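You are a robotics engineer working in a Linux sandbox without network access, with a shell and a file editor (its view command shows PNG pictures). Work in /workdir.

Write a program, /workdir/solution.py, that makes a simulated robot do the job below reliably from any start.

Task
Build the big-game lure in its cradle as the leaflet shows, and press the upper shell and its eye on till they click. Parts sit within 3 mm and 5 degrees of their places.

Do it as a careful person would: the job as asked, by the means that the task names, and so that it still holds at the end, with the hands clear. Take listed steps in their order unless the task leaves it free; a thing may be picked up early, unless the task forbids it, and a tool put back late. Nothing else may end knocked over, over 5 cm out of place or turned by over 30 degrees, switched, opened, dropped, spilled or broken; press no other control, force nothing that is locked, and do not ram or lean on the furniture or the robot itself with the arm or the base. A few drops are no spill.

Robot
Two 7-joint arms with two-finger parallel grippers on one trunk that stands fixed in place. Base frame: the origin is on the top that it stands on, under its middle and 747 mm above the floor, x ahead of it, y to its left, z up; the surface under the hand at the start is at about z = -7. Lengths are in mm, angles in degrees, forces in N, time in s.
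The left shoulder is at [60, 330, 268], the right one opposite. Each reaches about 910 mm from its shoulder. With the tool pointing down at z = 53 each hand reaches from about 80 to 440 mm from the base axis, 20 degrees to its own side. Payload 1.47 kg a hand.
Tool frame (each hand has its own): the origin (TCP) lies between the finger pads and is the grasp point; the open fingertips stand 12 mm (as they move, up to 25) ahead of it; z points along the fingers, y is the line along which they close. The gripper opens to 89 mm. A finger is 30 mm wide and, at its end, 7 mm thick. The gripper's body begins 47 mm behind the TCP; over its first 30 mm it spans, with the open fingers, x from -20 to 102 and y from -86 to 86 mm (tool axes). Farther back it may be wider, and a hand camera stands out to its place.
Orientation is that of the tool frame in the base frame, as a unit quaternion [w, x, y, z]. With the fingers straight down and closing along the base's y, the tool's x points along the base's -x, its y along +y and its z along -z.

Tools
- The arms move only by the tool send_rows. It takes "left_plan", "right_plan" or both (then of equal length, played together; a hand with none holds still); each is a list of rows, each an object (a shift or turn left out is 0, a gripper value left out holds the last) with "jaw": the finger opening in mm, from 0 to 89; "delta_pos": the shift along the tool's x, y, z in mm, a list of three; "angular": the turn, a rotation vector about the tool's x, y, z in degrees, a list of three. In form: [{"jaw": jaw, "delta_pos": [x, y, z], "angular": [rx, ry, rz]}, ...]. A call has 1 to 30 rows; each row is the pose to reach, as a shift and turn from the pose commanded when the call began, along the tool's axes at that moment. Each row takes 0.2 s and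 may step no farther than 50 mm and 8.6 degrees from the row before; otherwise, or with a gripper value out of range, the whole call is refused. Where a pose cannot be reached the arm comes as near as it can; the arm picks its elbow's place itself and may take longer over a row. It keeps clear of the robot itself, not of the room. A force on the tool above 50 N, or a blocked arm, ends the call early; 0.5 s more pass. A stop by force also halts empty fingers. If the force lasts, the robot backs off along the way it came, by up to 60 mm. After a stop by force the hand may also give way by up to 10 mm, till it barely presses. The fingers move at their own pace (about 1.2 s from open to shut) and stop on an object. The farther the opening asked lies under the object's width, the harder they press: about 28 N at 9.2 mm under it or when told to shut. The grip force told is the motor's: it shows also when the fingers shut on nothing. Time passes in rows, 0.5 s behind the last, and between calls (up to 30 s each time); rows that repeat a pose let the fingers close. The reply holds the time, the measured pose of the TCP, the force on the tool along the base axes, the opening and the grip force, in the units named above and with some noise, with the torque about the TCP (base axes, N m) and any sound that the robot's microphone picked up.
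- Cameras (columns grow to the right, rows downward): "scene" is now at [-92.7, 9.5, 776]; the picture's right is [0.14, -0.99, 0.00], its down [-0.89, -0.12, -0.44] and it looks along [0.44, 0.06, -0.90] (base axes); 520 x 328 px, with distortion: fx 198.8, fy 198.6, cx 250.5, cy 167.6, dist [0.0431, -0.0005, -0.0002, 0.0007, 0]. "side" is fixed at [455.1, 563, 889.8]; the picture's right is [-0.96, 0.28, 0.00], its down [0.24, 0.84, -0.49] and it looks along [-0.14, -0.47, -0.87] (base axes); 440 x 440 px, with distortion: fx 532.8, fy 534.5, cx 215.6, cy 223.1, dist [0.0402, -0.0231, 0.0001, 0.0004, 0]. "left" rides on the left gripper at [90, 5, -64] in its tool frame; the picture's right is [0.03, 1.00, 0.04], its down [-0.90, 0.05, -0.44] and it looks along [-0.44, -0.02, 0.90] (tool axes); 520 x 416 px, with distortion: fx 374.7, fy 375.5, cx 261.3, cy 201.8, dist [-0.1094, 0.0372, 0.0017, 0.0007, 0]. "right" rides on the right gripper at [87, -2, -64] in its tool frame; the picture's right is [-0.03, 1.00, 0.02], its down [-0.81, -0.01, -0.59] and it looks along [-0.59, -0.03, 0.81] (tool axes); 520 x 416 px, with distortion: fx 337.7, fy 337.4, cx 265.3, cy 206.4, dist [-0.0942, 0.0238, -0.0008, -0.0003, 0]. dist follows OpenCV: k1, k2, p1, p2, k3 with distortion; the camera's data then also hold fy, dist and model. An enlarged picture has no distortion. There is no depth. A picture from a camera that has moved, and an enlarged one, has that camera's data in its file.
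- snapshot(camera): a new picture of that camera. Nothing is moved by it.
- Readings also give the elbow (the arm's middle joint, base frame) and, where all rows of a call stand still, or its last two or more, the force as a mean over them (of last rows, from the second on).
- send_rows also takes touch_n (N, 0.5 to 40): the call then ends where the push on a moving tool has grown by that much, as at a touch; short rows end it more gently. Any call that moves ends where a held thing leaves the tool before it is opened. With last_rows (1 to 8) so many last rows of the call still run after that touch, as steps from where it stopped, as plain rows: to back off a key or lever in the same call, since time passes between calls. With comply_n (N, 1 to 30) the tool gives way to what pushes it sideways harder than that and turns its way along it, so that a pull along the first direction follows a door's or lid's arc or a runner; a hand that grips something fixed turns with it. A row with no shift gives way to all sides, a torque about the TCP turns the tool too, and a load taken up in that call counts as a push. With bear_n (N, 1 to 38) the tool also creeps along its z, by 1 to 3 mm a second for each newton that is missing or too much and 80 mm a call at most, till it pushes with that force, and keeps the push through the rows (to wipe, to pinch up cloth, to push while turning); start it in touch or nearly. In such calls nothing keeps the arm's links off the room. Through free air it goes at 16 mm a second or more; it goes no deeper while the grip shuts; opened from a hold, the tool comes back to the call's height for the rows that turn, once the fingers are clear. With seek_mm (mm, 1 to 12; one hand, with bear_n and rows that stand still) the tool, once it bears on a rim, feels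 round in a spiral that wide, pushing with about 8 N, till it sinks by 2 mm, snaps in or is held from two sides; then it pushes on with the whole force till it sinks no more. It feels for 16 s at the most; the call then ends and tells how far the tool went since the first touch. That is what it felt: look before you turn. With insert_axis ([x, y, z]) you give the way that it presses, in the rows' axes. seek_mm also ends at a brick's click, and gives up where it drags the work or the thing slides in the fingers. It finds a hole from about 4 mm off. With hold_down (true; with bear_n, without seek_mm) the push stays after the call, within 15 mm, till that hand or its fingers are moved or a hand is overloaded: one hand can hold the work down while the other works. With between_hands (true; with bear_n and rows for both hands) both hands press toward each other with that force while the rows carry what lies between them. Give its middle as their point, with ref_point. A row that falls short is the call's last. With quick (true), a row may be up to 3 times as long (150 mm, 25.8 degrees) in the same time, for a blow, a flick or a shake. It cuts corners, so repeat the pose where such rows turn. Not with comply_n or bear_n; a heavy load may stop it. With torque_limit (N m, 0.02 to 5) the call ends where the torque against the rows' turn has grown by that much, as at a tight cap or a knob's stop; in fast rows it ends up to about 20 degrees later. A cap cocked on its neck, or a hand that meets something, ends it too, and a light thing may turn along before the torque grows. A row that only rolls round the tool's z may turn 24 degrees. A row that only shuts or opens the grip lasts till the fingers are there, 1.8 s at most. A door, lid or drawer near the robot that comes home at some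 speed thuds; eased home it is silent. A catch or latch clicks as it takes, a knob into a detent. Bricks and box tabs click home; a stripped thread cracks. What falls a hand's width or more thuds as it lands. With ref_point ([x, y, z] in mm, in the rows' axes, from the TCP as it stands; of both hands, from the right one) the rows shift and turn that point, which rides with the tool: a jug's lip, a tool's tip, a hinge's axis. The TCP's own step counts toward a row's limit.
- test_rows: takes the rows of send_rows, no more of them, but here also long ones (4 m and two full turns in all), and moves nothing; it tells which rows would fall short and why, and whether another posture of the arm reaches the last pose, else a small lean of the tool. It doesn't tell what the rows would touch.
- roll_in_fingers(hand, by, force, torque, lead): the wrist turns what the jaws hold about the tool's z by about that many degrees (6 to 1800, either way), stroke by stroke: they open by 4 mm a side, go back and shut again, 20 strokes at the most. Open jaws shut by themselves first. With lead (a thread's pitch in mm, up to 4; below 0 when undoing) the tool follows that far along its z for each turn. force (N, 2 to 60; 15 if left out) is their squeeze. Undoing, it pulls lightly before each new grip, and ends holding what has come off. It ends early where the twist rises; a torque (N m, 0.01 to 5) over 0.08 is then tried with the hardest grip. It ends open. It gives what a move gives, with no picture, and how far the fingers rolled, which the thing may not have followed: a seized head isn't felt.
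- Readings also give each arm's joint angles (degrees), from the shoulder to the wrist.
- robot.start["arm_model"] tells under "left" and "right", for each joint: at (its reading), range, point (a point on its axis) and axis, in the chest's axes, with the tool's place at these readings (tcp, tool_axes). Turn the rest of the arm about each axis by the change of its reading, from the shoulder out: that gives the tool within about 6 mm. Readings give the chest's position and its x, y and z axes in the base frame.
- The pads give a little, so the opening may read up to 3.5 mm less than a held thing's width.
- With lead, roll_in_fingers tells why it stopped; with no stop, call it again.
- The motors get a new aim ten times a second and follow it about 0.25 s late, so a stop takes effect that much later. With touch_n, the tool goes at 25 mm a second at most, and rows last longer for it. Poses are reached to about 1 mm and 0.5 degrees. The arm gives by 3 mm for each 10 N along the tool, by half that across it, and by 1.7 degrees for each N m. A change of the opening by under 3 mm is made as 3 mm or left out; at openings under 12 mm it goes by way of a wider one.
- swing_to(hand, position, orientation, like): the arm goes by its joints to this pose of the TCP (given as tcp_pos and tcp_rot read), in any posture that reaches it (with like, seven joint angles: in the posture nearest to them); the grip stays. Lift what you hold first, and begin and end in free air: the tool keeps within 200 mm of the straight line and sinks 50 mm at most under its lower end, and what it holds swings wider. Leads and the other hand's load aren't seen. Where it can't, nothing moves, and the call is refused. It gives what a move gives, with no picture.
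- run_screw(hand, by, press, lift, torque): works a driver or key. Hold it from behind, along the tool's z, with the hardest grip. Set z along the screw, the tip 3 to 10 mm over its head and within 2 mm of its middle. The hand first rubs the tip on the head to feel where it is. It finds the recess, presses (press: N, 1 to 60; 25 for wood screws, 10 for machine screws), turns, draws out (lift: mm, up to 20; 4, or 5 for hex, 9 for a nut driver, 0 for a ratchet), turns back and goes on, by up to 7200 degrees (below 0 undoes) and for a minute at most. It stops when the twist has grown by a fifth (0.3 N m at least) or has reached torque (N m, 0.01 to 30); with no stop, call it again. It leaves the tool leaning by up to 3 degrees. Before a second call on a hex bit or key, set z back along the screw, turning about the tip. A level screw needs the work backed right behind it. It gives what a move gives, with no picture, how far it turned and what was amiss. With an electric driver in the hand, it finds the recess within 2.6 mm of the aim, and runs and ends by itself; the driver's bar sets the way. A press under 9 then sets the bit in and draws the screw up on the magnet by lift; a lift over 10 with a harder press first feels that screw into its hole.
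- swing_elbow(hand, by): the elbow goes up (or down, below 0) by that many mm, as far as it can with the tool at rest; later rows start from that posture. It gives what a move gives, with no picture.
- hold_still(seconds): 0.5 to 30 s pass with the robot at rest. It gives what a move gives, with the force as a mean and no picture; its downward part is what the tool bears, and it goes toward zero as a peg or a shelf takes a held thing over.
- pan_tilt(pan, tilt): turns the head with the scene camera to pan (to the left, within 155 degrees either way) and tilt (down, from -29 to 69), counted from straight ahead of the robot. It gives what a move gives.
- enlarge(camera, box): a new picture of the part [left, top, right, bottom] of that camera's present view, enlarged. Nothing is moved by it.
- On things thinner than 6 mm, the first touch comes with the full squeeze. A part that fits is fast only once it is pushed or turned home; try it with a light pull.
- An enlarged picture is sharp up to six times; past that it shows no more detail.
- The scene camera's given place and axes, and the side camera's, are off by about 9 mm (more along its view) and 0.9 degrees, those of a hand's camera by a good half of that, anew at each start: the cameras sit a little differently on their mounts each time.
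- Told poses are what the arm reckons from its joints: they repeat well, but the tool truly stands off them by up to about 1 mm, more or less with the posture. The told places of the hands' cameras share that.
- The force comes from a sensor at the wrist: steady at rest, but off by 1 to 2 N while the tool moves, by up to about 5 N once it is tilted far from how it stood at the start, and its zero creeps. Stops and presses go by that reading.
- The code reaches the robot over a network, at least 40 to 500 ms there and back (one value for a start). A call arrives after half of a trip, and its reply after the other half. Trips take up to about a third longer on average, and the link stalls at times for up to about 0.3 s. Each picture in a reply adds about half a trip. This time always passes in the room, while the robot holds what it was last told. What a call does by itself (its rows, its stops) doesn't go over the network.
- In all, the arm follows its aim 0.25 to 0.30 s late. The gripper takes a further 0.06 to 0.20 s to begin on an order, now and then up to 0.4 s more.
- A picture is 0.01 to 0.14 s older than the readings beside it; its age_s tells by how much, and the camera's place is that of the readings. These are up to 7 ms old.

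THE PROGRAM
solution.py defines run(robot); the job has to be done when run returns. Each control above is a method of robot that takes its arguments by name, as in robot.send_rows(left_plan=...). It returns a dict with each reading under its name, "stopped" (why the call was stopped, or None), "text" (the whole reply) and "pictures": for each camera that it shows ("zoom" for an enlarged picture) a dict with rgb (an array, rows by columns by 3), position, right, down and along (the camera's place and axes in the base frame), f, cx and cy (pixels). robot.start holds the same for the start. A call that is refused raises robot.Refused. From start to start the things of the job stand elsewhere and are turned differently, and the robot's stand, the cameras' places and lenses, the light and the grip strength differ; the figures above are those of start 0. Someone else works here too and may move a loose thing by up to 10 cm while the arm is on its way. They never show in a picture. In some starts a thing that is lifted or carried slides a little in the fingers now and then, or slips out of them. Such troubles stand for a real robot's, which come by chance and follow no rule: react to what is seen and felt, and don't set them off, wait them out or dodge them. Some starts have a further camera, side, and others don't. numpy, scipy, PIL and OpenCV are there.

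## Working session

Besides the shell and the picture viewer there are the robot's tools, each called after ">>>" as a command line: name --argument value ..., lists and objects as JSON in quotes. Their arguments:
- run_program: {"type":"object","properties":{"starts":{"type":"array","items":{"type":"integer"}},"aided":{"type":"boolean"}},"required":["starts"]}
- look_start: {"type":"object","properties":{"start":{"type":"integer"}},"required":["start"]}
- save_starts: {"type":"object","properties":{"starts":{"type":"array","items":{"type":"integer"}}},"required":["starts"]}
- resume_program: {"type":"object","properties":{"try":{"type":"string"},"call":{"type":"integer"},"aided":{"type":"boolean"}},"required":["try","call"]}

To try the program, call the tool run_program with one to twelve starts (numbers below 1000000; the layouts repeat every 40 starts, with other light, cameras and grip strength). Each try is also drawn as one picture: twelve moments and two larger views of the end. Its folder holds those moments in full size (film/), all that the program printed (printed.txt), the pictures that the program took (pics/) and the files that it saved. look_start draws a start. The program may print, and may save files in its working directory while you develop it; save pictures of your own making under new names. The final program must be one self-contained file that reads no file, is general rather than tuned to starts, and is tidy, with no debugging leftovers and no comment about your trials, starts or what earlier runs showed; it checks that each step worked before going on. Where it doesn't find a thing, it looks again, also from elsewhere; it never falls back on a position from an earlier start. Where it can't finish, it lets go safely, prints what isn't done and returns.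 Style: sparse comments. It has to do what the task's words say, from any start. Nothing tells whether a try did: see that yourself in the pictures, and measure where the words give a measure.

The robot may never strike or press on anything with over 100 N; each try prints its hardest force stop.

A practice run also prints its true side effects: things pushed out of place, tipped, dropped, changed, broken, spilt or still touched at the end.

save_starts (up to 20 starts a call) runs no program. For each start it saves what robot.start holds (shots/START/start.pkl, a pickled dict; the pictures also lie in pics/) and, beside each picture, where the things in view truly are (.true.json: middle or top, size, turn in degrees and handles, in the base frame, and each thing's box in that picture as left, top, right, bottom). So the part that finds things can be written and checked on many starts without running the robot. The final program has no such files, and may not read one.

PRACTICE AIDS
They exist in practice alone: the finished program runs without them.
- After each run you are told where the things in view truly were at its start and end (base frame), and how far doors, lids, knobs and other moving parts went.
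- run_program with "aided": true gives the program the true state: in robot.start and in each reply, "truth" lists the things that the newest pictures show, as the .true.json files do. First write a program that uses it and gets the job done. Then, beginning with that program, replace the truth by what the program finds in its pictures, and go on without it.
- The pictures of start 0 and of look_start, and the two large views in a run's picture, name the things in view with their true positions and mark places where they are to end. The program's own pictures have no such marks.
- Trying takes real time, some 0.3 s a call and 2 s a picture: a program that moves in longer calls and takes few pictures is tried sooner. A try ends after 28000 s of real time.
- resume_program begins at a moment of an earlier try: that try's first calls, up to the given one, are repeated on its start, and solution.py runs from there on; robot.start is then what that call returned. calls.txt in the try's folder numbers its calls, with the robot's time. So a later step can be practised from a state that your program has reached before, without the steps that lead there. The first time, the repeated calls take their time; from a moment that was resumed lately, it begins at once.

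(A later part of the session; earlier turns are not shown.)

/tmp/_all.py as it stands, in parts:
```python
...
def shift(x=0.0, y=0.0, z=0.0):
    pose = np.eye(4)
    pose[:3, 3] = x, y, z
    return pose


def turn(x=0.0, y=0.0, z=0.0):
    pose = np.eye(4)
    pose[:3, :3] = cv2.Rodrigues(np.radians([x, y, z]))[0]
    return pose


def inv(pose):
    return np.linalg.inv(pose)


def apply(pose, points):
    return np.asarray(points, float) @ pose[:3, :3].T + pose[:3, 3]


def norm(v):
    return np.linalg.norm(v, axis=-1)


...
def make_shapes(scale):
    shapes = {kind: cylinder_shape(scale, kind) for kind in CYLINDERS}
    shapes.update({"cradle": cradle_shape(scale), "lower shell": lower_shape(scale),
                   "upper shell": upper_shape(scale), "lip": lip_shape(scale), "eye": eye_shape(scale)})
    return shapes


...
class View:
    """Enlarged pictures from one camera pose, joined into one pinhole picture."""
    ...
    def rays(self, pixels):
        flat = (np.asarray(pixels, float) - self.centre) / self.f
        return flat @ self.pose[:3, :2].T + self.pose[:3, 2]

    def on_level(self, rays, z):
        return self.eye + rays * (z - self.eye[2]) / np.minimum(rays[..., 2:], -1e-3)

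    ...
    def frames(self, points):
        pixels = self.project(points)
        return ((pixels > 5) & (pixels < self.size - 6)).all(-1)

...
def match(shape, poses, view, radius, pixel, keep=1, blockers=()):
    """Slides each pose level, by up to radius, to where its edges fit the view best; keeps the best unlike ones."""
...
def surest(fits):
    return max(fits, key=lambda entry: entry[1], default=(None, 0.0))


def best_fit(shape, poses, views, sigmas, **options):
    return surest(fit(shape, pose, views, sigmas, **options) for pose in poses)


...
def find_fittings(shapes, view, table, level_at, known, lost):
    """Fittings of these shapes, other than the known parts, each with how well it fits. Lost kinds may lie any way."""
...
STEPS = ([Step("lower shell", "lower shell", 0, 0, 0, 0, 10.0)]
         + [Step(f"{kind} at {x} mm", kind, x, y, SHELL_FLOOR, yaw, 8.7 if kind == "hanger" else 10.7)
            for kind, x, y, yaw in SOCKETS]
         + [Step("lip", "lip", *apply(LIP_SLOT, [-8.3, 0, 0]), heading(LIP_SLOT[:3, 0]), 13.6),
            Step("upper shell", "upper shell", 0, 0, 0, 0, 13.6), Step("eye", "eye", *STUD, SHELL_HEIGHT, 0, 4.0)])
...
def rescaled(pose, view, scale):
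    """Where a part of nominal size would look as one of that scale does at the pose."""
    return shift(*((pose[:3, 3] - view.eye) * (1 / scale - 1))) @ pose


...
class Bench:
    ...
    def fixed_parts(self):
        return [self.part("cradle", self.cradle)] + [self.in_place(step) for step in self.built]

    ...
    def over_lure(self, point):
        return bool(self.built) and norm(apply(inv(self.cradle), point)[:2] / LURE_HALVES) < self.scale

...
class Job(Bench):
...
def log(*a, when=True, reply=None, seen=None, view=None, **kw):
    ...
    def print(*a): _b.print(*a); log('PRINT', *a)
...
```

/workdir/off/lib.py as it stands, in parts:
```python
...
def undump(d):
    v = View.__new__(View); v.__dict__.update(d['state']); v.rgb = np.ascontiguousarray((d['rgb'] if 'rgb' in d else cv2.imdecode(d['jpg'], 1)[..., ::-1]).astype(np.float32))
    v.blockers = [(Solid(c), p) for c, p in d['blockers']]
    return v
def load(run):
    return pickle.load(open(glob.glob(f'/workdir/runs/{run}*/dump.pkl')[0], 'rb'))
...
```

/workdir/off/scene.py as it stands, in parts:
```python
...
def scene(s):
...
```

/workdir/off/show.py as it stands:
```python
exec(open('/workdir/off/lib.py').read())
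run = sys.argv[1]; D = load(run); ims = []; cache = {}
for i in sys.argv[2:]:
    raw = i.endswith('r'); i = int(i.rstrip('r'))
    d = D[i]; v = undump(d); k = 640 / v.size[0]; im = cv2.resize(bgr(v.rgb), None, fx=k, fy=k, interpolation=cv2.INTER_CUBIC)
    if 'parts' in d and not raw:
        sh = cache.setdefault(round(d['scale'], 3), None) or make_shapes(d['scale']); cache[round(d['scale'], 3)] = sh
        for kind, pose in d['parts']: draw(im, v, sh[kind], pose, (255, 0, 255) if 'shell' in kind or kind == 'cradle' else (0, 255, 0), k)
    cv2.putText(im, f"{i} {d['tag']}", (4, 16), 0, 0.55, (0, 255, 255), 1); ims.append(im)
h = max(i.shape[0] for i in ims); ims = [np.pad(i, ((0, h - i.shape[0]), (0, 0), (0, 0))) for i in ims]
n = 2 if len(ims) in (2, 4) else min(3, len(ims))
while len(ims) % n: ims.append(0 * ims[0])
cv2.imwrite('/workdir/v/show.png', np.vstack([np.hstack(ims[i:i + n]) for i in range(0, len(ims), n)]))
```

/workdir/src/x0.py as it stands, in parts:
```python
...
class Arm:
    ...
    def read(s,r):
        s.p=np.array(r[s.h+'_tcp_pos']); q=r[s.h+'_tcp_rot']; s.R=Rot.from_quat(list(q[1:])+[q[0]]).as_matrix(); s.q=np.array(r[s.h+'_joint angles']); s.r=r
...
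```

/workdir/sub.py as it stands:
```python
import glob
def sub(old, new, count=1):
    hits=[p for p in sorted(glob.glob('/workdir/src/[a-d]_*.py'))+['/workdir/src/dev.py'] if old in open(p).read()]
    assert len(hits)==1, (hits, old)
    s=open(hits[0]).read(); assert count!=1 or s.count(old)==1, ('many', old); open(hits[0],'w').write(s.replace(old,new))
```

View /workdir/v/show.png

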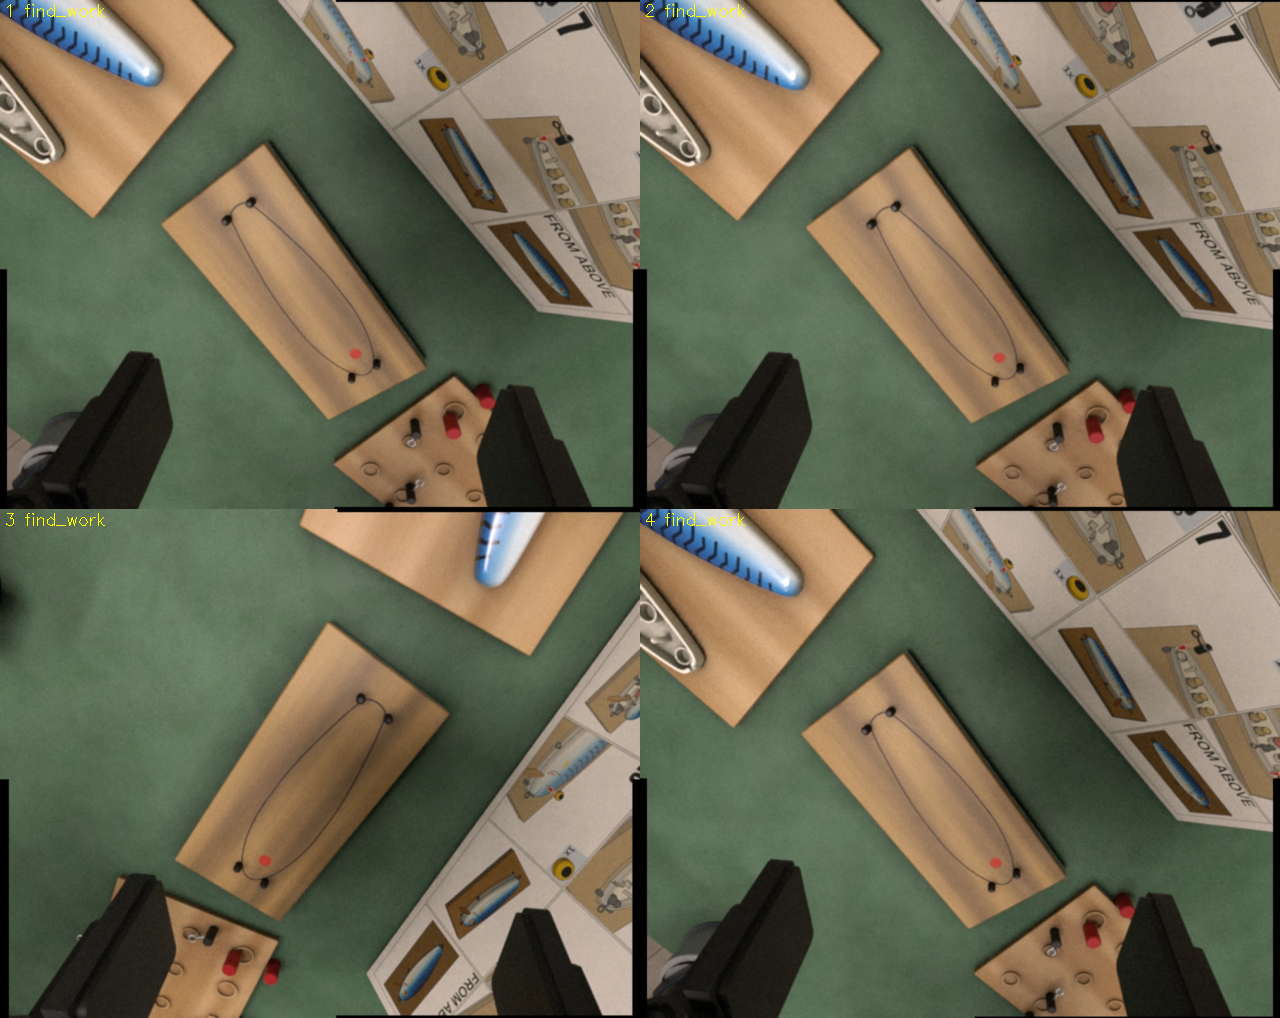

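```bash
cd /workdir; cat off/lib.py; sed -n 1,200p src/b_vision.py
```

```text
import sys, pickle, json, glob, time
sys.path.insert(0, '/workdir')
import numpy as np, cv2
from mont import mont
src = ''.join(open(f).read() for f in ['/workdir/src/a_geo.py', '/workdir/src/b_vision.py', '/workdir/src/c_arm.py'] + sorted(glob.glob('/workdir/src/d_*.py')) + ['/workdir/src/dev.py'])
OFFLINE = True
open('/tmp/_all.py', 'w').write(src)
exec(compile(src, '/tmp/_all.py', 'exec'))
np.set_printoptions(suppress=True, precision=2, linewidth=200)
def undump(d):
    v = View.__new__(View); v.__dict__.update(d['state']); v.rgb = np.ascontiguousarray((d['rgb'] if 'rgb' in d else cv2.imdecode(d['jpg'], 1)[..., ::-1]).astype(np.float32))
    v.blockers = [(Solid(c), p) for c, p in d['blockers']]
    return v
def load(run):
    return pickle.load(open(glob.glob(f'/workdir/runs/{run}*/dump.pkl')[0], 'rb'))
def bgr(rgb, gain=None):
    if gain is None: gain = 1.0
    return np.ascontiguousarray(np.clip(rgb[..., ::-1] * gain, 0, 255).astype(np.uint8))
def draw(im, view, shape, pose, colour=(0, 0, 255), k=1):
    rows = shape.seen_marks(pose, view)
    for p in view.project(apply(pose, rows[:, :3])):
        cv2.circle(im, tuple(np.round((p * k + (k - 1) / 2) * 16).astype(int)), 10, colour, -1, cv2.LINE_AA, 4)
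def truth(start):
    return json.load(open(f'/workdir/shots/{start % 40}/pics/000_scene.true.json'))

# ---------------------------------------------------------------- pictures

def camera_pose(picture):
    pose = shift(*picture["position"])
    pose[:3, :3] = Rotation.from_matrix(np.c_[picture["right"], picture["down"], picture["along"]]).as_matrix()
    return pose


def hidden(eye, points, blockers, grow=0.4):
    """Which of the points the blockers, solids with their poses, hide from the eye."""
    hit = np.zeros(len(points), bool)
    for solid, pose in blockers:
        back = inv(pose)
        hit |= solid.blocks(apply(back, eye), apply(back, points), grow)
    return hit


class View:
    """Enlarged pictures from one camera pose, joined into one pinhole picture."""

    def __init__(self, pictures, mount_error=np.eye(4), balance=1.0):
        self.told = camera_pose(pictures[-1])
        self.correct(mount_error)
        self.f = float(np.mean([p["f"] for p in pictures]))
        spans = np.array([(np.array([(0, 0), p["rgb"].shape[1::-1]]) - [p["cx"], p["cy"]]) * self.f / p["f"]
                          for p in pictures])
        self.centre = -spans[:, 0].min(0)
        self.size = np.round(spans[:, 1].max(0) + self.centre).astype(int)
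        total = np.zeros((self.size[1], self.size[0], 4), np.float32)
        for picture, span in zip(pictures, spans):
            tile = np.dstack([picture["rgb"], np.ones(picture["rgb"].shape[:2])]).astype(np.float32)
            warp = np.c_[np.eye(2) * self.f / picture["f"], span[0] + self.centre]
            tile = cv2.warpAffine(tile, warp, tuple(self.size))
            shared = (tile[..., 3] > 0.99) & (total[..., 3] > 0.99)
            if shared.sum() > 100:
                before = total[shared][:, :3].sum(1) / total[shared][:, 3]
                tile[..., :3] *= np.median((before + 1) / (tile[shared][:, :3].sum(1) + 1))
            total += tile
        self.rgb = cv2.GaussianBlur(total[..., :3] / np.maximum(total[..., 3:], 0.01), (0, 0), 0.8)
        self.rgb *= balance * np.clip(180 / (np.percentile(self.rgb[::4, ::4].max(2), 88) + 1), 0.8, 2)
        self.blockers = []

    def correct(self, mount_error):
        self.pose = self.told @ mount_error
        self.eye = self.pose[:3, 3]

    def project(self, points):
        local = (points - self.eye) @ self.pose[:3, :3]
        return local[..., :2] / np.maximum(local[..., 2:], 1) * self.f + self.centre

    def rays(self, pixels):
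        flat = (np.asarray(pixels, float) - self.centre) / self.f
        return flat @ self.pose[:3, :2].T + self.pose[:3, 2]

    def on_level(self, rays, z):
        return self.eye + rays * (z - self.eye[2]) / np.minimum(rays[..., 2:], -1e-3)

    def pixel_size(self, point):
        return max((point - self.eye) @ self.pose[:3, 2], 1) / self.f

    def sample(self, pixels, blur=0.0):
        rgb = cv2.GaussianBlur(self.rgb, (0, 0), blur) if blur > 0.5 else self.rgb
        return cv2.remap(rgb, pixels.astype(np.float32), None, cv2.INTER_CUBIC, borderMode=cv2.BORDER_REPLICATE)

    def colours(self, points):
        return self.sample(self.project(points[None]))[0]

    def frames(self, points):
        pixels = self.project(points)
        return ((pixels > 5) & (pixels < self.size - 6)).all(-1)

    def shows(self, points, blockers=(), grow=0.4):
        return self.frames(points) & ~hidden(self.eye, points, [*self.blockers, *blockers], grow)

    def plan(self, centre, radius, pixel):
        """The picture laid on the level of centre, indexed by x and y, and the point of each cell."""
        steps = np.arange(-int(radius / pixel), int(radius / pixel) + 1) * pixel
        points = centre + np.stack(np.meshgrid(steps, steps, [0.0], indexing="ij"), -1)[:, :, 0]
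        return self.sample(self.project(points), 0.45 * pixel / self.pixel_size(centre)), points


def match(shape, poses, view, radius, pixel, keep=1, blockers=()):
    """Slides each pose level, by up to radius, to where its edges fit the view best; keeps the best unlike ones."""
    centre = apply(poses[0], shape.centre)
    half = int((1.15 * shape.radius + 12) / pixel)
    flat, points = view.plan(centre, radius + half * pixel, pixel)
    flat = cv2.GaussianBlur(flat, (0, 0), 0.6)
    gx, gy = np.gradient(flat, axis=(0, 1))
    xx, yy, xy = (cv2.GaussianBlur(v.sum(2), (0, 0), 0.6) for v in (gx * gx, gy * gy, gx * gy))
    floor = 25 + 0.5 * cv2.GaussianBlur(xx + yy, (0, 0), 2.5)
    field = np.dstack([xx - yy, 2 * xy]) / (xx + yy + floor)[..., None]
    field[~view.frames(points)] = 0
    field -= cv2.GaussianBlur(field, (0, 0), 5)
    found = []
    for pose in poses:
        rows = shape.seen_marks(pose, view)
        if radius < 25:
            rows = rows[view.shows(apply(pose, rows[:, :3]), blockers)]
        if len(rows) < 10:
            continue
        spots, ahead = (view.on_level(apply(pose, rows[:, :3] + d * rows[:, 3:6]) - view.eye, centre[2])
                        for d in (0, 0.1))
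        normals = np.cross(UP, unit(ahead - spots))
        doubled = np.radians(2 * heading(normals))
        template = np.zeros((2 * half + 1, 2 * half + 1, 2), np.float32)
        for side in (-1, 1):
            cells = np.round((spots + side * rows[:, 9:10] * normals - centre) / pixel).astype(int)
            cells = np.clip(cells + half, 0, 2 * half)
            np.add.at(template, (cells[:, 0], cells[:, 1]), np.c_[np.cos(doubled), np.sin(doubled)])
        scores = cv2.matchTemplate(field, template, cv2.TM_CCORR) / (2 * len(rows))
        i, j = np.unravel_index(scores.argmax(), scores.shape)
        found.append((scores[i, j], shift(*(points[i + half, j + half] - centre)) @ pose))
    kept = []
    for _, pose in sorted(found, key=lambda entry: -entry[0]):
        if len(kept) < keep and all(norm(rotvec(inv(pose) @ other)) > 20 or norm((pose - other)[:3, 3]) > 20
                                    for other in kept):
            kept.append(pose)
    return kept


def trace(shape, pose, view, reach, blockers=()):
    """Looks up to reach beside each visible mark for its picture.

    Gives the marks' points, the normals of the planes of sight in which they were found, and weights."""
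    rows = shape.seen_marks(pose, view)
    rows = rows[view.shows(apply(pose, rows[:, :3]), blockers)]
    if not len(rows):
        return np.zeros((0, 3)), np.zeros((0, 3)), np.zeros(0)
    across = unit(np.cross(rows[:, 6:9], rows[:, 3:6])) * rows[:, 9:10]
    pixels, ahead, beside = (view.project(apply(pose, rows[:, :3] + d)) for d in (0, 0.1 * rows[:, 3:6], across))
    tangents = unit(ahead - pixels)
    normals = tangents[:, ::-1] * [1, -1]
    half_widths = np.abs(((beside - pixels) * normals).sum(1))
    half_widths = np.where(rows[:, 9] > 0, np.maximum(half_widths, 1.2), 0)
    span = int(np.clip(reach / view.pixel_size(apply(pose, shape.centre)), 2, 60))
    offsets = np.arange(-span - 1, span + 1.1, 0.5)
    strength, tones = 1.0, rows[:, 10:]
    for side in (-1, 1):
        line = pixels[:, None] + (offsets + side * half_widths[:, None])[..., None] * normals[:, None]
        colours = sum(view.sample(line + d * tangents[:, None]) for d in (-1.5, 0, 1.5)) / 3
        slope = colours[:, 2:] - colours[:, :-2]
        strength = strength * np.where(tones == 0, norm(slope) / 1.7, np.maximum(-side * tones * slope.mean(2), 0))
    strength, offsets = np.sqrt(strength), offsets[2:-2]
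    before, peak, after = strength[:, :-2], strength[:, 1:-1], strength[:, 2:]
    merit = np.sqrt(peak) * ((peak >= before) & (peak > after)) * np.exp(-0.8 * (offsets / span) ** 2)
    best = np.arange(len(rows)), merit.argmax(1)
    fine = 0.25 * (after[best] - before[best]) / (np.abs(2 * peak[best] - before[best] - after[best]) + 1e-6)
    found = pixels + (offsets[best[1]] + np.clip(fine, -0.5, 0.5))[:, None] * normals
    weights = np.clip((peak[best] - 1.0) / 2.5, 0, 1) * (merit[best] > 0)
    return rows[:, :3], unit(np.cross(view.rays(found), view.rays(found + tangents))), weights


def robust_step(jacobian, residuals, weights, widths, sigmas, offset):
    """Gauss-Newton step with a prior; residuals beyond their widths count less and less."""
    step = np.zeros(len(sigmas))
    for _ in range(4):
        w = weights / (1 + ((residuals + jacobian @ step) / widths) ** 2) ** 2
        step = -np.linalg.solve(jacobian.T @ (jacobian * w[:, None]) + np.diag(sigmas ** -2.0),
                                jacobian.T @ (w * residuals) + offset / sigmas ** 2)
    return step


def fit(shape, pose, views, sigmas, reaches=(1.5, 1.0, 0.6, 0.4), axes=np.eye(3), blockers=()):
    """Draws the pose onto the edges in the views, within sigmas (three shifts, three turns) along the axes.

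    Gives the pose as the last view has it, and the share of the marks found in the worst view."""
    sigmas = np.r_[sigmas, np.full(3 * len(views) - 3, 0.25), np.full(3, 1e-3)]
    state = np.zeros(len(sigmas))
    for reach in reaches:
        pivot = apply(pose, shape.centre)
        blocks = []
        for k, view in enumerate(views):
            own = slice(6 + 3 * k, 9 + 3 * k)
            points, planes, weights = trace(shape, shift(*state[own]) @ pose, view, reach, blockers)
            points = apply(pose, points)
            jacobian = np.zeros((len(points), len(state)))
            jacobian[:, :6] = np.c_[planes @ axes, np.radians(np.cross(points - pivot, planes)) @ axes]
            jacobian[:, own] = planes
            residuals = ((points + state[own] - view.eye) * planes).sum(1)
            blocks.append((jacobian, residuals, weights, np.full(len(points), view.pixel_size(pivot))))
        jacobian, residuals, weights, pixel = map(np.concatenate, zip(*blocks))
        step = robust_step(jacobian, residuals, weights / np.maximum(0.2, pixel) ** 2,
                           np.maximum(0.5 * reach, pixel), sigmas, state)
        state += step
        pose = nudged(pose, np.r_[axes @ step[:3], axes @ step[3:6]], pivot)
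    shares = [(weights * np.exp(-((residuals + jacobian @ step) / np.maximum(0.25, pixel)) ** 2)).sum()
              / max(len(weights), 25) for jacobian, residuals, weights, pixel in blocks]
    return pose, min(shares)


def surest(fits):
    return max(fits, key=lambda entry: entry[1], default=(None, 0.0))


def best_fit(shape, poses, views, sigmas, **options):
    return surest(fit(shape, pose, views, sigmas, **options) for pose in poses)


def solve_mount(shape, sightings, scale_sigma, height=None):
```

```bash
cd /workdir && cat src/c_arm.py; grep -h "calibrated" runs/02[4-9]_*/log.txt runs/03*/log.txt | awk '{split($5,a,"|"); print a[1], $(NF-1)}' | sort -n | awk 'NR<=6{print} {l[NR]=$0} END{for(i=NR-5;i<=NR;i++) print l[i]; print NR}'
```

```text
# ---------------------------------------------------------------- arms

class Trouble(Exception):
    """A step did not work."""


FINGER_TINT = (1.05, 1.0, 0.85)
# from joint to joint, with the arm stretched upward; the axes are z and y in turn
LINKS = [shift(x, 0, z) for x, z in ((0, 0), (0, 0), (0, 293), (52.5, 0), (-77.5, 342.5), (0, 0), (-76, 97))]
FLANGE_TO_TOOL = shift(z=150) @ turn(z=180)


def enlarged(robot, camera, lens, pose, points, tiles):
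    """Pictures, tiles by tiles, that cover the points as far as the camera at this pose sees them."""
    height, width = lens["rgb"].shape[:2]
    size = np.array([width, height], float)
    local = apply(inv(pose), points)
    local = np.c_[np.clip(local[:, :2] / np.maximum(local[:, 2:], 1), -1.3, 1.3), np.ones(len(local))]
    matrix = np.array([[lens["f"], 0, lens["cx"]], [0, lens.get("fy", lens["f"]), lens["cy"]], [0, 0, 1]])
    pixels = cv2.projectPoints(local, np.zeros(3), np.zeros(3), matrix, lens.get("dist"))[0][:, 0]
    low, high = np.clip(pixels.min(0), 0, size), np.clip(pixels.max(0), 0, size)
    tile = size * np.clip(((high - low) / size).max() / (0.92 * tiles + 0.08), 1 / 6, 1)
    counts = np.maximum(np.ceil(((high - low) / tile - 0.08) / 0.92 - 0.01), 1).astype(int)
    pictures = []
    for cell in product(*map(range, counts)):
        middle = np.clip((low + high) / 2 + (cell - (counts - 1) / 2) * 0.92 * tile, tile / 2, size - tile / 2)
        box = np.r_[middle - tile / 2, middle + tile / 2].round(2).tolist()
        pictures.append(robot.enlarge(camera=camera, box=box)["pictures"]["zoom"])
    return pictures


def in_steps(start, poses, step):
    """Poses on the straight ways from one to the next, at most a row's worth apart."""
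    dense = []
    for a, b in zip([start] + poses, poses):
        travel, spin = b[:3, 3] - a[:3, 3], rotvec(inv(a) @ b)
        count = int(max(norm(travel) / step, norm(spin) / 7.8)) + 1
        dense += [shift(*(travel * k / count)) @ a @ turn(*(spin * k / count)) for k in range(1, count + 1)]
    return dense


class Arm:
    """One arm with its hand and camera. Joint angles are counted as for the right arm."""

    def __init__(self, robot, side):
        self.robot, self.side = robot, side
        model = robot.start["arm_model"][side]
        self.shoulder = np.add(robot.start["chest position"], model["point"][0])
        self.senses = np.resize([np.sign(model["axis"][0][2]), 1], 7)
        self.clicked = False
        self.note(robot.start)
        self.lens = robot.start["pictures"].get(side) or robot.snapshot(camera=side)["pictures"][side]
        self.mount = inv(self.pose) @ camera_pose(self.lens)
        self.mount_error = np.eye(4)
        pads = grid((-8, 0, 8), (-self.opening / 2, self.opening / 2), (-10, -5, 0, 5))
        grey = np.median(View([self.lens]).colours(apply(self.pose, pads)), axis=0) / FINGER_TINT + 1
        self.balance = np.clip(grey[1] / grey, 0.8, 1.25)

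    def note(self, reply, goal=None):
        """Takes the readings; aim is the commanded pose, from which the next rows count."""
        w, x, y, z = reply[self.side + "_tcp_rot"]
        self.pose = shift(*reply[self.side + "_tcp_pos"])
        self.pose[:3, :3] = Rotation.from_quat([x, y, z, w]).as_matrix()
        self.joints = self.senses * reply[self.side + "_joint angles"]
        self.opening = reply[self.side + "_opening"]
        self.force = np.array(reply[self.side + "_ft_force"], float)
        self.clicked |= any(sound in str(reply.get("heard")) for sound in ("snap", "click"))
        self.aim = self.pose
        if goal is not None and not reply["stopped"]:
            self.aim = shift(*np.clip(0.7 * (goal - self.pose)[:3, 3], -0.7, 0.7)) @ self.pose
        log(reply=reply)
        if "left the tool" in str(reply.get("stopped")):
            raise Trouble("the part slipped out of the fingers")
        return reply.get("stopped")

    # kinematics

    def bearing(self, pose):
        return heading(pose[:3, 3] - self.shoulder)

    def chain(self, joints):
        """The tool's pose at these joint angles, and the joints' places and axes."""
        frames = [shift(*self.shoulder)]
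        for k, (link, angle) in enumerate(zip(LINKS, joints)):
            frames.append(frames[-1] @ link @ (turn(y=angle) if k % 2 else turn(z=angle)))
        frames = np.array(frames[1:])
        return frames[-1] @ FLANGE_TO_TOOL, frames[:, :3, 3], frames[range(7), :3, [2, 1, 2, 1, 2, 1, 2]]

    def posture(self, pose):
        """The joint angles that reach the pose with the elbow up."""
        z = pose[:3, 2]
        flange = pose[:3, 3] - 247 * z - self.shoulder
        forearm = unit(flange * [1, 1, 0])
        for _ in range(8):
            offset = unit(forearm - (forearm @ z) * z)
            wrist = flange - 76 * offset
            span, out = norm(wrist), unit(wrist * [1, 1, 0])
            slope = (np.arcsin(wrist[2] / span) - np.radians(12.75)
                     - np.arccos(np.clip((span ** 2 + 351.2 ** 2 - 297.7 ** 2) / (702.4 * span), -1, 1)))
            forearm = np.cos(slope) * out + np.sin(slope) * UP
        under = np.sin(slope) * out - np.cos(slope) * UP
        elbow = wrist - 342.5 * forearm + 77.5 * under
        lean = np.degrees(np.arctan2(elbow @ out, elbow[2])) - 10.16
        twist = np.degrees(np.arctan2(z[1] * out[0] - z[0] * out[1], z @ under))
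        return np.array([heading(wrist), lean, 0, 90 - np.degrees(slope) - lean, twist, angle_between(forearm, z),
                         -heading(offset @ pose[:3, :2])])

    def track(self, poses):
        """The joint angles through which rows along the poses would take the arm."""
        postures = [self.joints]
        for pose in in_steps(self.pose, poses, 30):
            tool, points, axes = self.chain(postures[-1])
            jacobian = np.r_[np.cross(axes, tool[:3, 3] - points).T / 1000, axes.T]
            change = np.r_[(pose - tool)[:3, 3] / 1000, np.radians(rotvec(pose @ inv(tool)))]
            postures.append(postures[-1] + np.degrees(np.linalg.pinv(jacobian) @ change))
        return np.array(postures)

    def column_gap(self, tool, points, _):
        """How much nearer the hand could come to the arm's own column, and the wrist to the shoulder."""
        local = apply(inv(tool), np.linspace(self.shoulder * [1, 1, 0], self.shoulder, 12))[:, None]
        hand = norm(local - np.clip(local, HAND_BOXES[..., 0], HAND_BOXES[..., 1])).min()
        return min(hand - 70, norm(points[5] - self.shoulder) - 102)

    def elbow_drift(self, joints):
        """How far the elbow stands beside the upright plane through shoulder and wrist."""
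        points = self.chain(joints)[1] - self.shoulder
        return abs(points[3] @ unit(np.cross(UP, points[5])))

    def aimed(self, target, distance, yaw, lean):
        """The tool pose whose camera has the target in the middle of its picture."""
        tool = facing_down(yaw, lean)
        return shift(*(target - apply(tool @ self.mount, [0, 0, distance]))) @ tool

    # calls

    def rows(self, poses, jaw=None):
        rows, spin = [], np.zeros(3)
        for pose in poses:
            step = inv(self.aim) @ pose
            short = rotvec(step)
            spin = min(short, short - 360 * unit(short), key=lambda way: norm(way - spin))
            rows.append({"delta_pos": step[:3, 3].round(3).tolist(), "angular": spin.round(3).tolist()})
            if jaw is not None:
                rows[-1]["jaw"] = float(np.clip(jaw, 0, 89))
        return {self.side + "_plan": rows}

    def send(self, poses, jaw=None, **options):
        return self.note(self.robot.send_rows(**self.rows(poses, jaw), **options), poses[-1])

    def can_follow(self, poses):
        try:
            text = self.robot.test_rows(**self.rows(poses))["text"]
        except self.robot.Refused:
            log('REFUSED test')
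            return False
        log('TEST', len(poses), text[:160], when="fall short" in text)
        return "fall short" not in text

    def confirm(self, goal, stopped):
        if stopped or norm((self.pose - goal)[:3, 3]) > 12:
            raise Trouble(f"the {self.side} arm did not arrive ({stopped or 'out of reach'})")

    def follow(self, poses, step=40.0, jaw=None, **options):
        """Moves straight from pose to pose, by at most step a row. Tells whether an awaited touch ended it."""
        dense = in_steps(self.aim, poses, step)
        for first in range(0, len(dense), 22):
            part = dense[first:first + 22]
            stopped = self.send(part + part[-1:], jaw, **options)
            if stopped and options:
                return True
            self.confirm(part[-1], stopped)
        return False

    def swing(self, pose):
        """Goes to the pose by the joints, into the elbow-up posture; tells whether it could."""
        x, y, z, w = Rotation.from_matrix(pose[:3, :3]).as_quat().tolist()
        try:
            reply = self.robot.swing_to(hand=self.side, position=pose[:3, 3].tolist(), orientation=[w, x, y, z],
                                        like=(self.senses * self.posture(pose)).tolist())
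        except self.robot.Refused:
            log('swing refused')
            return False
        self.confirm(pose, self.note(reply, pose))
        log('swung', self.posture(pose).round(), self.joints.round(), when=np.abs(self.posture(pose) - self.joints).max() > 8)
        return True

    def set_jaw(self, *openings):
        """Goes from one opening to the next; tells whether that was stopped."""
        rows = [{"jaw": float(np.clip(opening, 0, 89))} for opening in openings]
        return self.note(self.robot.send_rows(**{self.side + "_plan": rows}), self.aim)

    # the camera

    def fingers(self, tool):
        return [(Solid(grid(*box)), tool) for box in finger_boxes(self.opening)]

    def look(self, points, tiles=1):
        camera = self.pose @ self.mount @ self.mount_error
        view = View(enlarged(self.robot, self.side, self.lens, camera, points, tiles), self.mount_error, self.balance)
        self.pose = view.tool = view.told @ inv(self.mount)
        view.blockers = self.fingers(view.tool)
        return view

    def would_see(self, tool, points, blockers):
        view = View([self.lens], inv(camera_pose(self.lens)) @ tool @ self.mount @ self.mount_error)
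        return view.shows(points, blockers + self.fingers(tool))

-16.26 0.93
-13.34 0.92
-12.61 0.93
-12.14 1.05
-11.64 1.03
-10.55 0.98
10.58 1.02
11.08 0.95
12.76 0.94
13.60 0.94
15.79 1.07
17.69 0.99
108
```

```bash
cd /workdir && cat runs/034_start349/pics/028_zoom.json; echo; grep -n enlarge runs/034_start349/calls.txt | head -24 | cut -c1-130; cat > off/t_cal.py <<'EOF'
exec(open('/workdir/off/lib.py').read())
import re, os
from multiprocessing import Pool
def one(run):
    cv2.setNumThreads(1)
    d = '/workdir/runs/' + run
    line = next(l for l in open(d + '/log.txt') if 'calibrated' in l)
    nums = [float(x) for x in re.findall(r'-?\d+\.?\d*', line)]
    t_end, cradle = nums[0], shift(*nums[7:10]) @ turn(z=nums[12])
    zooms = sorted(int(os.path.basename(f).split('_')[0]) for f in glob.glob(d + '/pics/*_zoom.png'))
    single = [n for n in zooms if n - 1 not in zooms and n + 1 not in zooms][:8]
    shape = make_shapes(1.0)['cradle']; out = []
    for n in single:
        pic = json.load(open(f'{d}/pics/{n:03d}_zoom.json')); pic['rgb'] = cv2.imread(f'{d}/pics/{n:03d}_zoom.png')[..., ::-1]
        view = View([pic]); view.blockers = []
        if view.frames(apply(cradle, shape.marks[:, :3])).mean() < 0.5: continue
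        row = []
        for sizes in ((1, 0.94, 0.97, 1.03, 1.06), (1, 0.97, 1.03, 0.94, 1.06, 0.91, 1.09, 0.88, 1.125, 0.85, 1.16)):
            poses = [rescaled(cradle, view, size) @ turn(z=yaw) for size in sizes for yaw in (-2, -1, 0, 1, 2)]
            pose, share = best_fit(shape, match(shape, poses, view, 45, 1.2), [view], [10, 10, 10, 0.7, 0.7, 3], reaches=(4, 3, 2, 1.2, 0.8, 0.6))
            row.append('%.2f' % share)
        out.append('/'.join(row) + '(%.2f)' % (norm(cradle[:3, 3] - view.eye) / norm(pose[:3, 3] - view.eye)))
    return run, nums[3], nums[13], ' '.join(out)
with Pool(4) as p:
    for r in p.map(one, sys.argv[1:]): print(*r)
EOF
grep -H "calibrated" runs/02[4-9]_*/log.txt runs/03*/log.txt | awk '{split($5,a,"|"); if (a[1]>10 || a[1]<-10) print $1, a[1], $(NF-1)}'; time python3 off/t_cal.py 034_start349 034_start337 029_start1027 034_start323 033_start288 032_start2020 024_start1016 032_start3001
```

```text
{"position": [398.8, 334.1, 369.9], "right": [0.0184, -0.9985, -0.0508], "down": [-0.8415, -0.0429, 0.5385], "along": [-0.5399, 0.0329, -0.8411], "f": 394.1, "cx": 264.4, "cy": 197.2, "age_s": 0.037}
3:3 1.5 s enlarge
4:4 1.7 s enlarge
5:5 1.8 s enlarge
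6:6 2.0 s enlarge
18:18 17.0 s enlarge
19:19 17.2 s enlarge
20:20 17.3 s enlarge
21:21 17.5 s enlarge
26:26 20.2 s enlarge
29:29 21.6 s enlarge
30:30 21.8 s enlarge
31:31 21.9 s enlarge
32:32 22.1 s enlarge
35:35 33.8 s enlarge
39:39 37.0 s enlarge
42:42 40.8 s enlarge
45:45 43.4 s enlarge
48:48 47.8 s enlarge
49:49 48.0 s enlarge
50:50 48.1 s enlarge
51:51 48.3 s enlarge
54:54 58.9 s enlarge
57:57 62.7 s enlarge
58:58 62.9 s enlarge
runs/024_start1008/log.txt:68 17.69 0.99
runs/024_start1010/log.txt:77 -12.14 1.05
runs/024_start1023/log.txt:161 10.58 1.02
runs/025_start1007/log.txt:90 -11.64 1.03
runs/025_start1030/log.txt:74 -16.26 0.93
runs/025_start1039/log.txt:70 13.60 0.94
runs/028_start1018/log.txt:92 11.08 0.95
runs/029_start1036/log.txt:193 -10.49 1.01
runs/032_start3003/log.txt:210 12.76 0.94
runs/032_start3005/log.txt:64 15.79 1.07
runs/033_start302/log.txt:162 -10.55 0.98
runs/034_start337/log.txt:125 -12.61 0.93
runs/034_start349/log.txt:226 -13.34 0.92
034_start349 -13.34 0.92 0.54/0.90(0.88) 0.42/0.89(0.86) 0.93/0.92(0.89) 0.48/0.93(0.86) 0.41/0.90(0.86) 0.45/0.91(0.89) 0.35/0.90(0.87)
034_start337 -12.61 0.93 0.96/0.96(0.89) 0.90/0.90(0.87) 0.97/0.97(0.90) 0.51/0.95(0.88) 0.51/0.95(0.87) 0.94/0.94(0.89) 0.56/0.94(0.88)
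029_start1027 9.45 1.08 0.93/0.93(1.12) 0.92/0.92(1.13) 0.95/0.95(1.10) 0.95/0.95(1.12) 0.96/0.96(1.12) 0.95/0.95(1.11) 0.95/0.95(1.12)
034_start323 1.29 0.94 0.95/0.95(0.95) 0.93/0.93(0.95) 0.95/0.95(0.95) 0.91/0.91(0.95) 0.94/0.94(0.95) 0.95/0.95(0.95) 0.12/0.12(0.93)
033_start288 -3.54 0.99 0.14/0.16(1.22) 0.12/0.14(1.10) 0.13/0.13(0.79) 0.10/0.09(0.88) 0.13/0.14(1.13) 0.96/0.96(0.98)
032_start2020 -6.28 0.93 0.19/0.19(1.03) 0.16/0.13(1.27) 0.17/0.17(1.10) 0.16/0.16(1.06) 0.10/0.10(0.99) 0.16/0.16(1.04) 0.17/0.12(0.85) 0.96/0.96(0.91)
024_start1016 -5.1 1.05 0.94/0.94(1.03) 0.95/0.95(1.02) 0.96/0.96(1.04) 0.92/0.92(1.03) 0.96/0.96(1.02) 0.94/0.94(1.03) 0.28/0.28(0.99)
032_start3001 -4.32 1.0 0.95/0.95(1.00) 0.94/0.94(0.98) 0.93/0.93(0.98) 0.97/0.97(0.99) 0.95/0.95(0.98) 0.84/0.84(0.98) 0.93/0.93(0.99)
real	0m20.544s
user	0m37.857s
sys	0m0.519s
```

```bash
cd /workdir && cp -r src bak/src_034 && PYTHONPATH=. python3 - <<'EOF'
from sub import sub
sub("""CARRY_HEIGHT = 76.0
""", """CARRY_HEIGHT = 76.0
# how large the cradle may look while its size and the camera's true place are unknown
APPARENT_SIZES = 1.03 ** np.array([0, -1, 1, -2, 2, -3, 3, -4, 4, -5, 5])
""")
sub("""                     for size in (1, 0.94, 0.97, 1.03, 1.06) for yaw in (-2, -1, 0, 1, 2)]""",
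    """                     for size in APPARENT_SIZES for yaw in (-2, -1, 0, 1, 2)]""")
sub("""for size in ((1,) if self.tables else (1, 0.94, 0.97, 1.03, 1.06)) for found in match(""",
    """for size in ((1,) if self.arm in self.tables else APPARENT_SIZES[:9]) for found in match(""")
EOF
grep -n -E "view [0-9]+ (work|CHECK|survey)" runs/034_start330/log.txt | awk '$1+0>135' | head -12 | cut -c1-120; python3 off/show.py 034_start349 63r 64r; cp v/show.png v/a.png; python3 off/show.py 034_start323 17r 24r; cp v/show.png v/b.png;  python3 off/show.py 034_start356 34r 35r; python3 -c "
import cv2,numpy as np
cv2.imwrite('v/show3.png', np.vstack([cv2.imread(f'v/{n}.png') for n in ('a','b','show')]))"
```

```text
142:1031   view 57 survey [323.5 138.4] -10
151:1087   view 60 work 0.79 [0.34 -0.19 -0.05|0.0 -0.0 -0.4]
153:1092   view 61 work 0.53 [0.07 -1.09 0.30|-0.0 0.0 0.5]
174:1126   view 62 work 0.85 [0.34 1.10 -0.19|0.0 0.0 -0.5]
176:1132   view 63 work 0.50 [0.03 -1.03 0.33|0.0 0.0 0.6]
197:1166   view 64 work 0.84 [-0.48 1.26 -0.30|0.0 0.0 -0.6]
199:1171   view 65 work 0.50 [-0.26 -1.07 0.13|0.0 -0.0 0.7]
228:1255   view 68 work 0.87 [0.33 1.27 0.19|0.0 0.0 -0.6]
230:1260   view 69 work 0.78 [-0.17 0.12 -0.38|-0.0 0.0 -0.0]
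251:1294   view 70 work 0.84 [0.62 -0.32 -0.08|-0.0 0.0 -0.1]
253:1300   view 71 work 0.72 [0.21 -0.15 0.11|-0.0 -0.0 0.1]
274:1334   view 72 work 0.85 [-0.45 0.09 0.03|-0.0 0.0 -0.1]
```

View /workdir/v/show3.png

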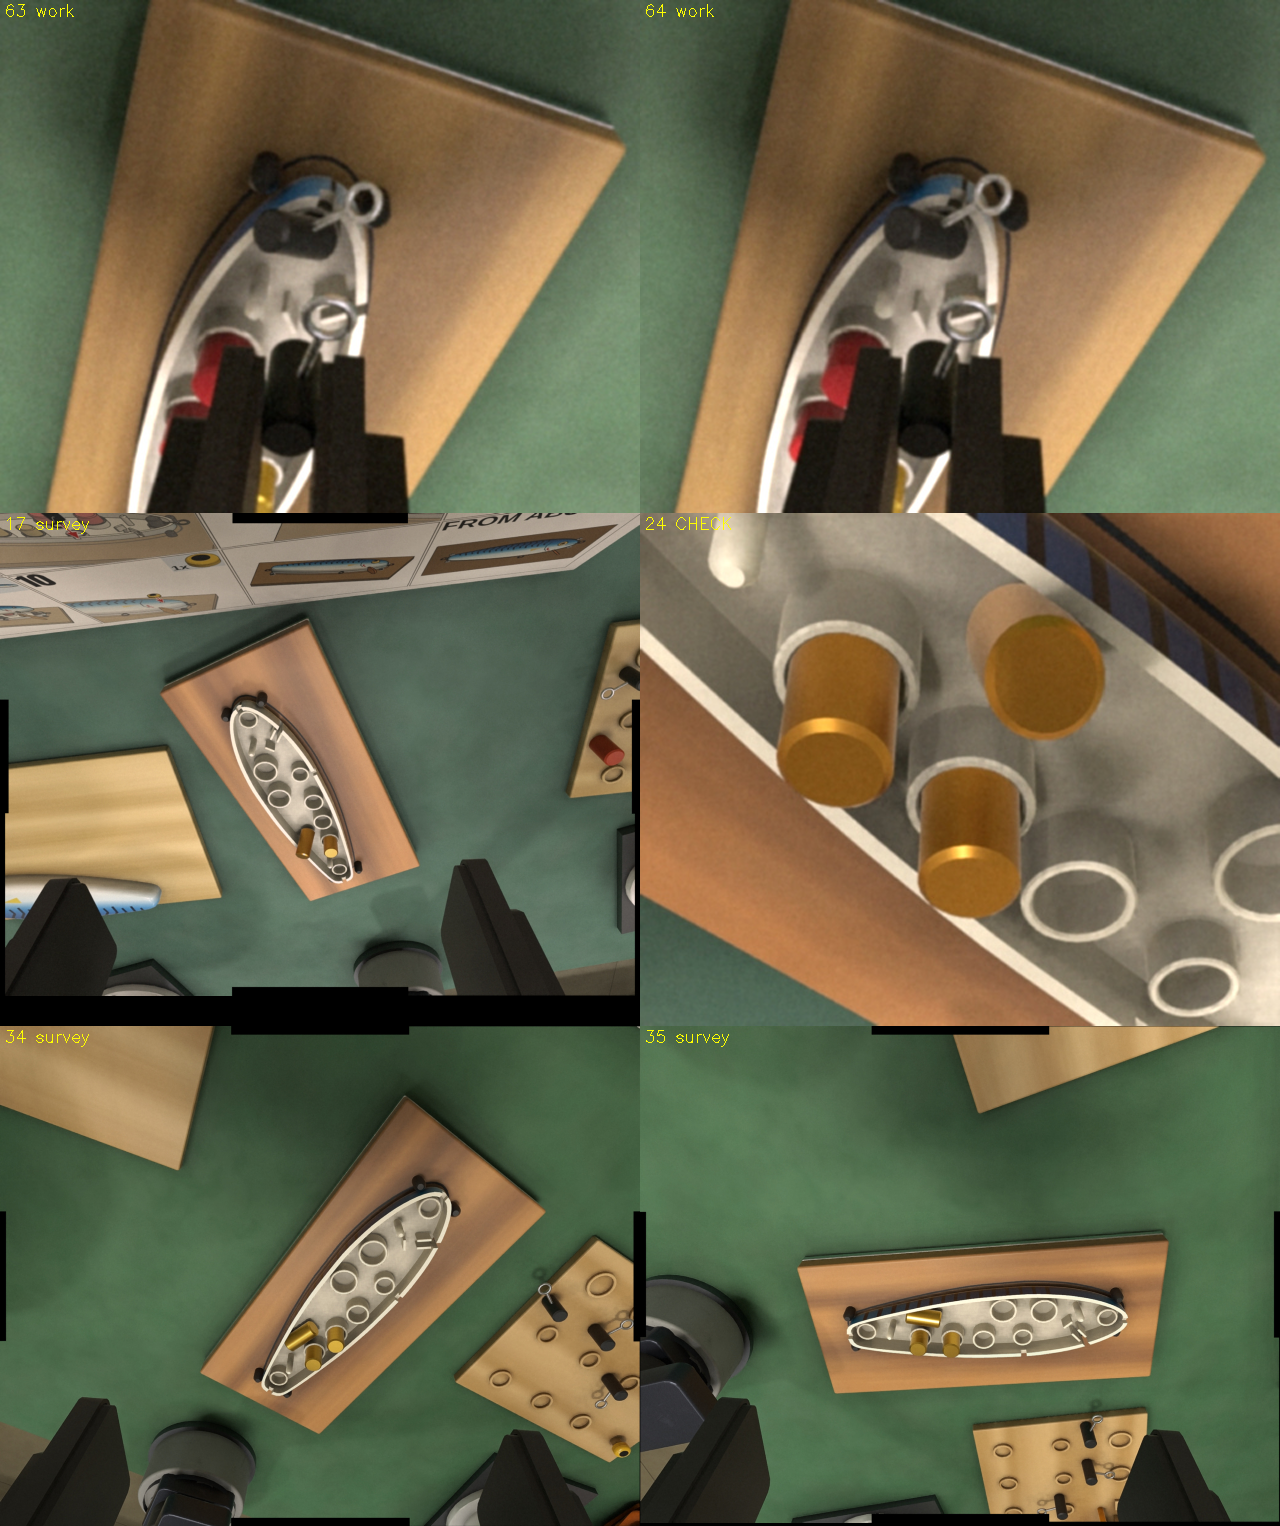

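```bash
cd /workdir && cat off/scene.py; cat > off/t_stray.py <<'EOF'
exec(open('/workdir/off/scene.py').read())
from multiprocessing import Pool
CASES = [('034_start323', 17, 'weight'), ('034_start323', 18, 'weight'), ('034_start323', 31, 'weight'), ('034_start356', 34, 'weight'), ('034_start356', 35, 'weight'), ('034_start356', 37, 'weight'), ('034_start330', 57, 'hanger')]
_ra = readings_at
def one(case):
    global readings_at
    cv2.setNumThreads(1)
    run, i, kind = case; d = load(run)[i]; j = scene(int(run.split('start')[1]) % 40); j.arm = j.right
    j.built = STEPS[:len(d['parts']) - 1]; j.scale = d['scale']; j.shapes = make_shapes(j.scale); j.table = d['table']; j.cradle = d['parts'][0][1]; j.lure = d['parts'][1][1]
    view = undump(d); out = []
    def readings_at(pixel, k, shape, view, level, known, lean):
        r = _ra(pixel, k, shape, view, level, known, lean); spot = view.on_level(view.rays(pixel), level)
        if j.over_lure(spot) and k == kind:
            p, s = surest(r); out.append('%s lv%.0f %.2f %s' % (apply(inv(j.lure), spot)[:2].round(), level - j.lure[2, 3], s, '' if p is None else 'tilt %.0f' % np.degrees(np.arccos(p.pose[2, 2]))))
        return r
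    t = time.time()
    found = find_fittings({s.kind: j.shapes[s.kind] for s in STEPS if s not in j.built}, view, j.table, j.level_at, j.fixed_parts(), [kind])
    return case, out, [(p.kind, apply(inv(j.lure), p.centre).round(), round(np.degrees(np.arccos(p.pose[2, 2]))), round(s, 2)) for p, s in found.items() if j.over_lure(p.centre)], '%.0fs' % (time.time() - t)
with Pool(4) as p:
    for r in p.map(one, CASES): print(*r, sep='\n    ')
EOF
time python3 off/t_stray.py; sed -n 140,146p runs/034_start330/log.txt | cut -c1-200; grep -n loose runs/034_start349/log.txt | tail -1
```

```text
exec(open('/workdir/off/lib.py').read())
NAMES = {'brass weight': 'weight', 'lure rattle': 'rattle', 'hook hanger': 'hanger', 'diving lip': 'lip', 'lure eye': 'eye', 'lower lure shell': 'lower shell', 'upper lure shell': 'upper shell'}
class R: Refused = KeyError
def scene(s):
    r = R(); r.start = pickle.load(open(f'shots/{s}/start.pkl', 'rb')); j = Job(r); TT = truth(s)['things']
    c = [t for t in TT if 'cradle' in t['name']][0]; j.scale = c['size'][0] / 270; j.shapes = make_shapes(j.scale); j.table = c['foot_top_z'][0]
    j.cradle = shift(*c['centre'][:2], j.table + 20 * j.scale) @ turn(z=c['yaw']) @ shift(0, 8.6 * j.scale); j.lure = j.cradle @ shift(z=17 * j.scale)
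    j.room = Room(View([r.start['pictures']['scene']]), j.table)
    for t in TT:
        if 'leaflet' in t['name']: j.room.leaflet = shift(*t['centre'][:2], j.table) @ turn(z=t['yaw'] + 90) @ shift(-96)
        if 'board' in t['name']: j.ground = np.r_[j.ground, apply(shift(*t['centre'][:2], j.table + 9) @ turn(z=t['yaw']), grid(np.arange(-t['size'][0] / 2, t['size'][0] / 2, 3), np.arange(-t['size'][1] / 2, t['size'][1] / 2, 3), [0]))]
        if t['name'] in NAMES:
            k = NAMES[t['name']]; sh = j.shapes[k]; rest = turn(z=t['yaw']) @ (turn(x=90) if t['tilt'] > 60 else np.eye(4))
            p = j.part(k, shift(*t['centre']) @ rest @ shift(*-(sh.cloud.min(0) + sh.cloud.max(0)) / 2))
            p.pose[2, 3] += (j.table + 9 if 'shell' in k else t['foot_top_z'][0]) - p.cloud()[:, 2].min(); j.loose.append(p)
    return j
('034_start323', 17, 'weight')
    ['[-37.  13.] lv0 0.55 tilt 69', '[-28.   8.] lv0 0.55 tilt 71']
    []
    33s
('034_start323', 18, 'weight')
    ['[-38.  11.] lv0 0.00 ']
    []
    18s
('034_start323', 31, 'weight')
    ['[-36.  12.] lv0 0.53 tilt 89', '[-26.  14.] lv0 0.53 tilt 90']
    []
    28s
('034_start356', 34, 'weight')
    ['[-41.  16.] lv-0 0.45 tilt 67', '[-31.  13.] lv-0 0.54 tilt 2']
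    []
    67s
('034_start356', 35, 'weight')
    ['[-38.  14.] lv-0 0.54 tilt 89']
    []
    58s
('034_start356', 37, 'weight')
    []
    []
    45s
('034_start330', 57, 'hanger')
    ['[81.  3.] lv-0 0.54 tilt 6', '[83. -7.] lv-0 0.54 tilt 6']
    []
    39s
1011 weight 0.40
1021 PRINT Trying again: DROP hanger 13.
1031   view 57 survey [323.5 138.4] -10
1031 loose [('upp', 284, 356, 11), ('hanL', 411, 165, 20), ('han', 343, -263, 14), ('eye', 270, -348, 10), ('han', 298, -207, 14), ('lip', 360, -312, 19)]
1058 plan hanger at 91 mm right 0.24 tool [298.27 -206.78 43.51|-179.8 0.1 -92.0] grip [0.00 0.00 41.77|180.0 0.0 0.0] put [326.32 148.61 58.87|180.0 0.0 83.0]
1061   view 58 examine hanger 0.89 [298.57 -206.70 1.39|0.3 0.1 -91.8] moved [ 0.12  0.03 -0.35] foot 8.32
1066   view 59 examine hanger 0.76 [298.51 -206.63 1.77|0.2 0.1 -91.9] moved [-0.02  0.06  0.39] foot 8.72
129:708 loose [('han', 345, -150, 17), ('han', 293, -226, 13), ('han', 260, -240, 16), ('ratL', 328, -12, 36), ('lip', 400, -293, 23), ('upp', 309, 327, 15), ('eye', 302, -342, 11), ('hanL', 102, -364, 10)]
real	1m18.272s
user	2m30.620s
sys	0m0.571s
```

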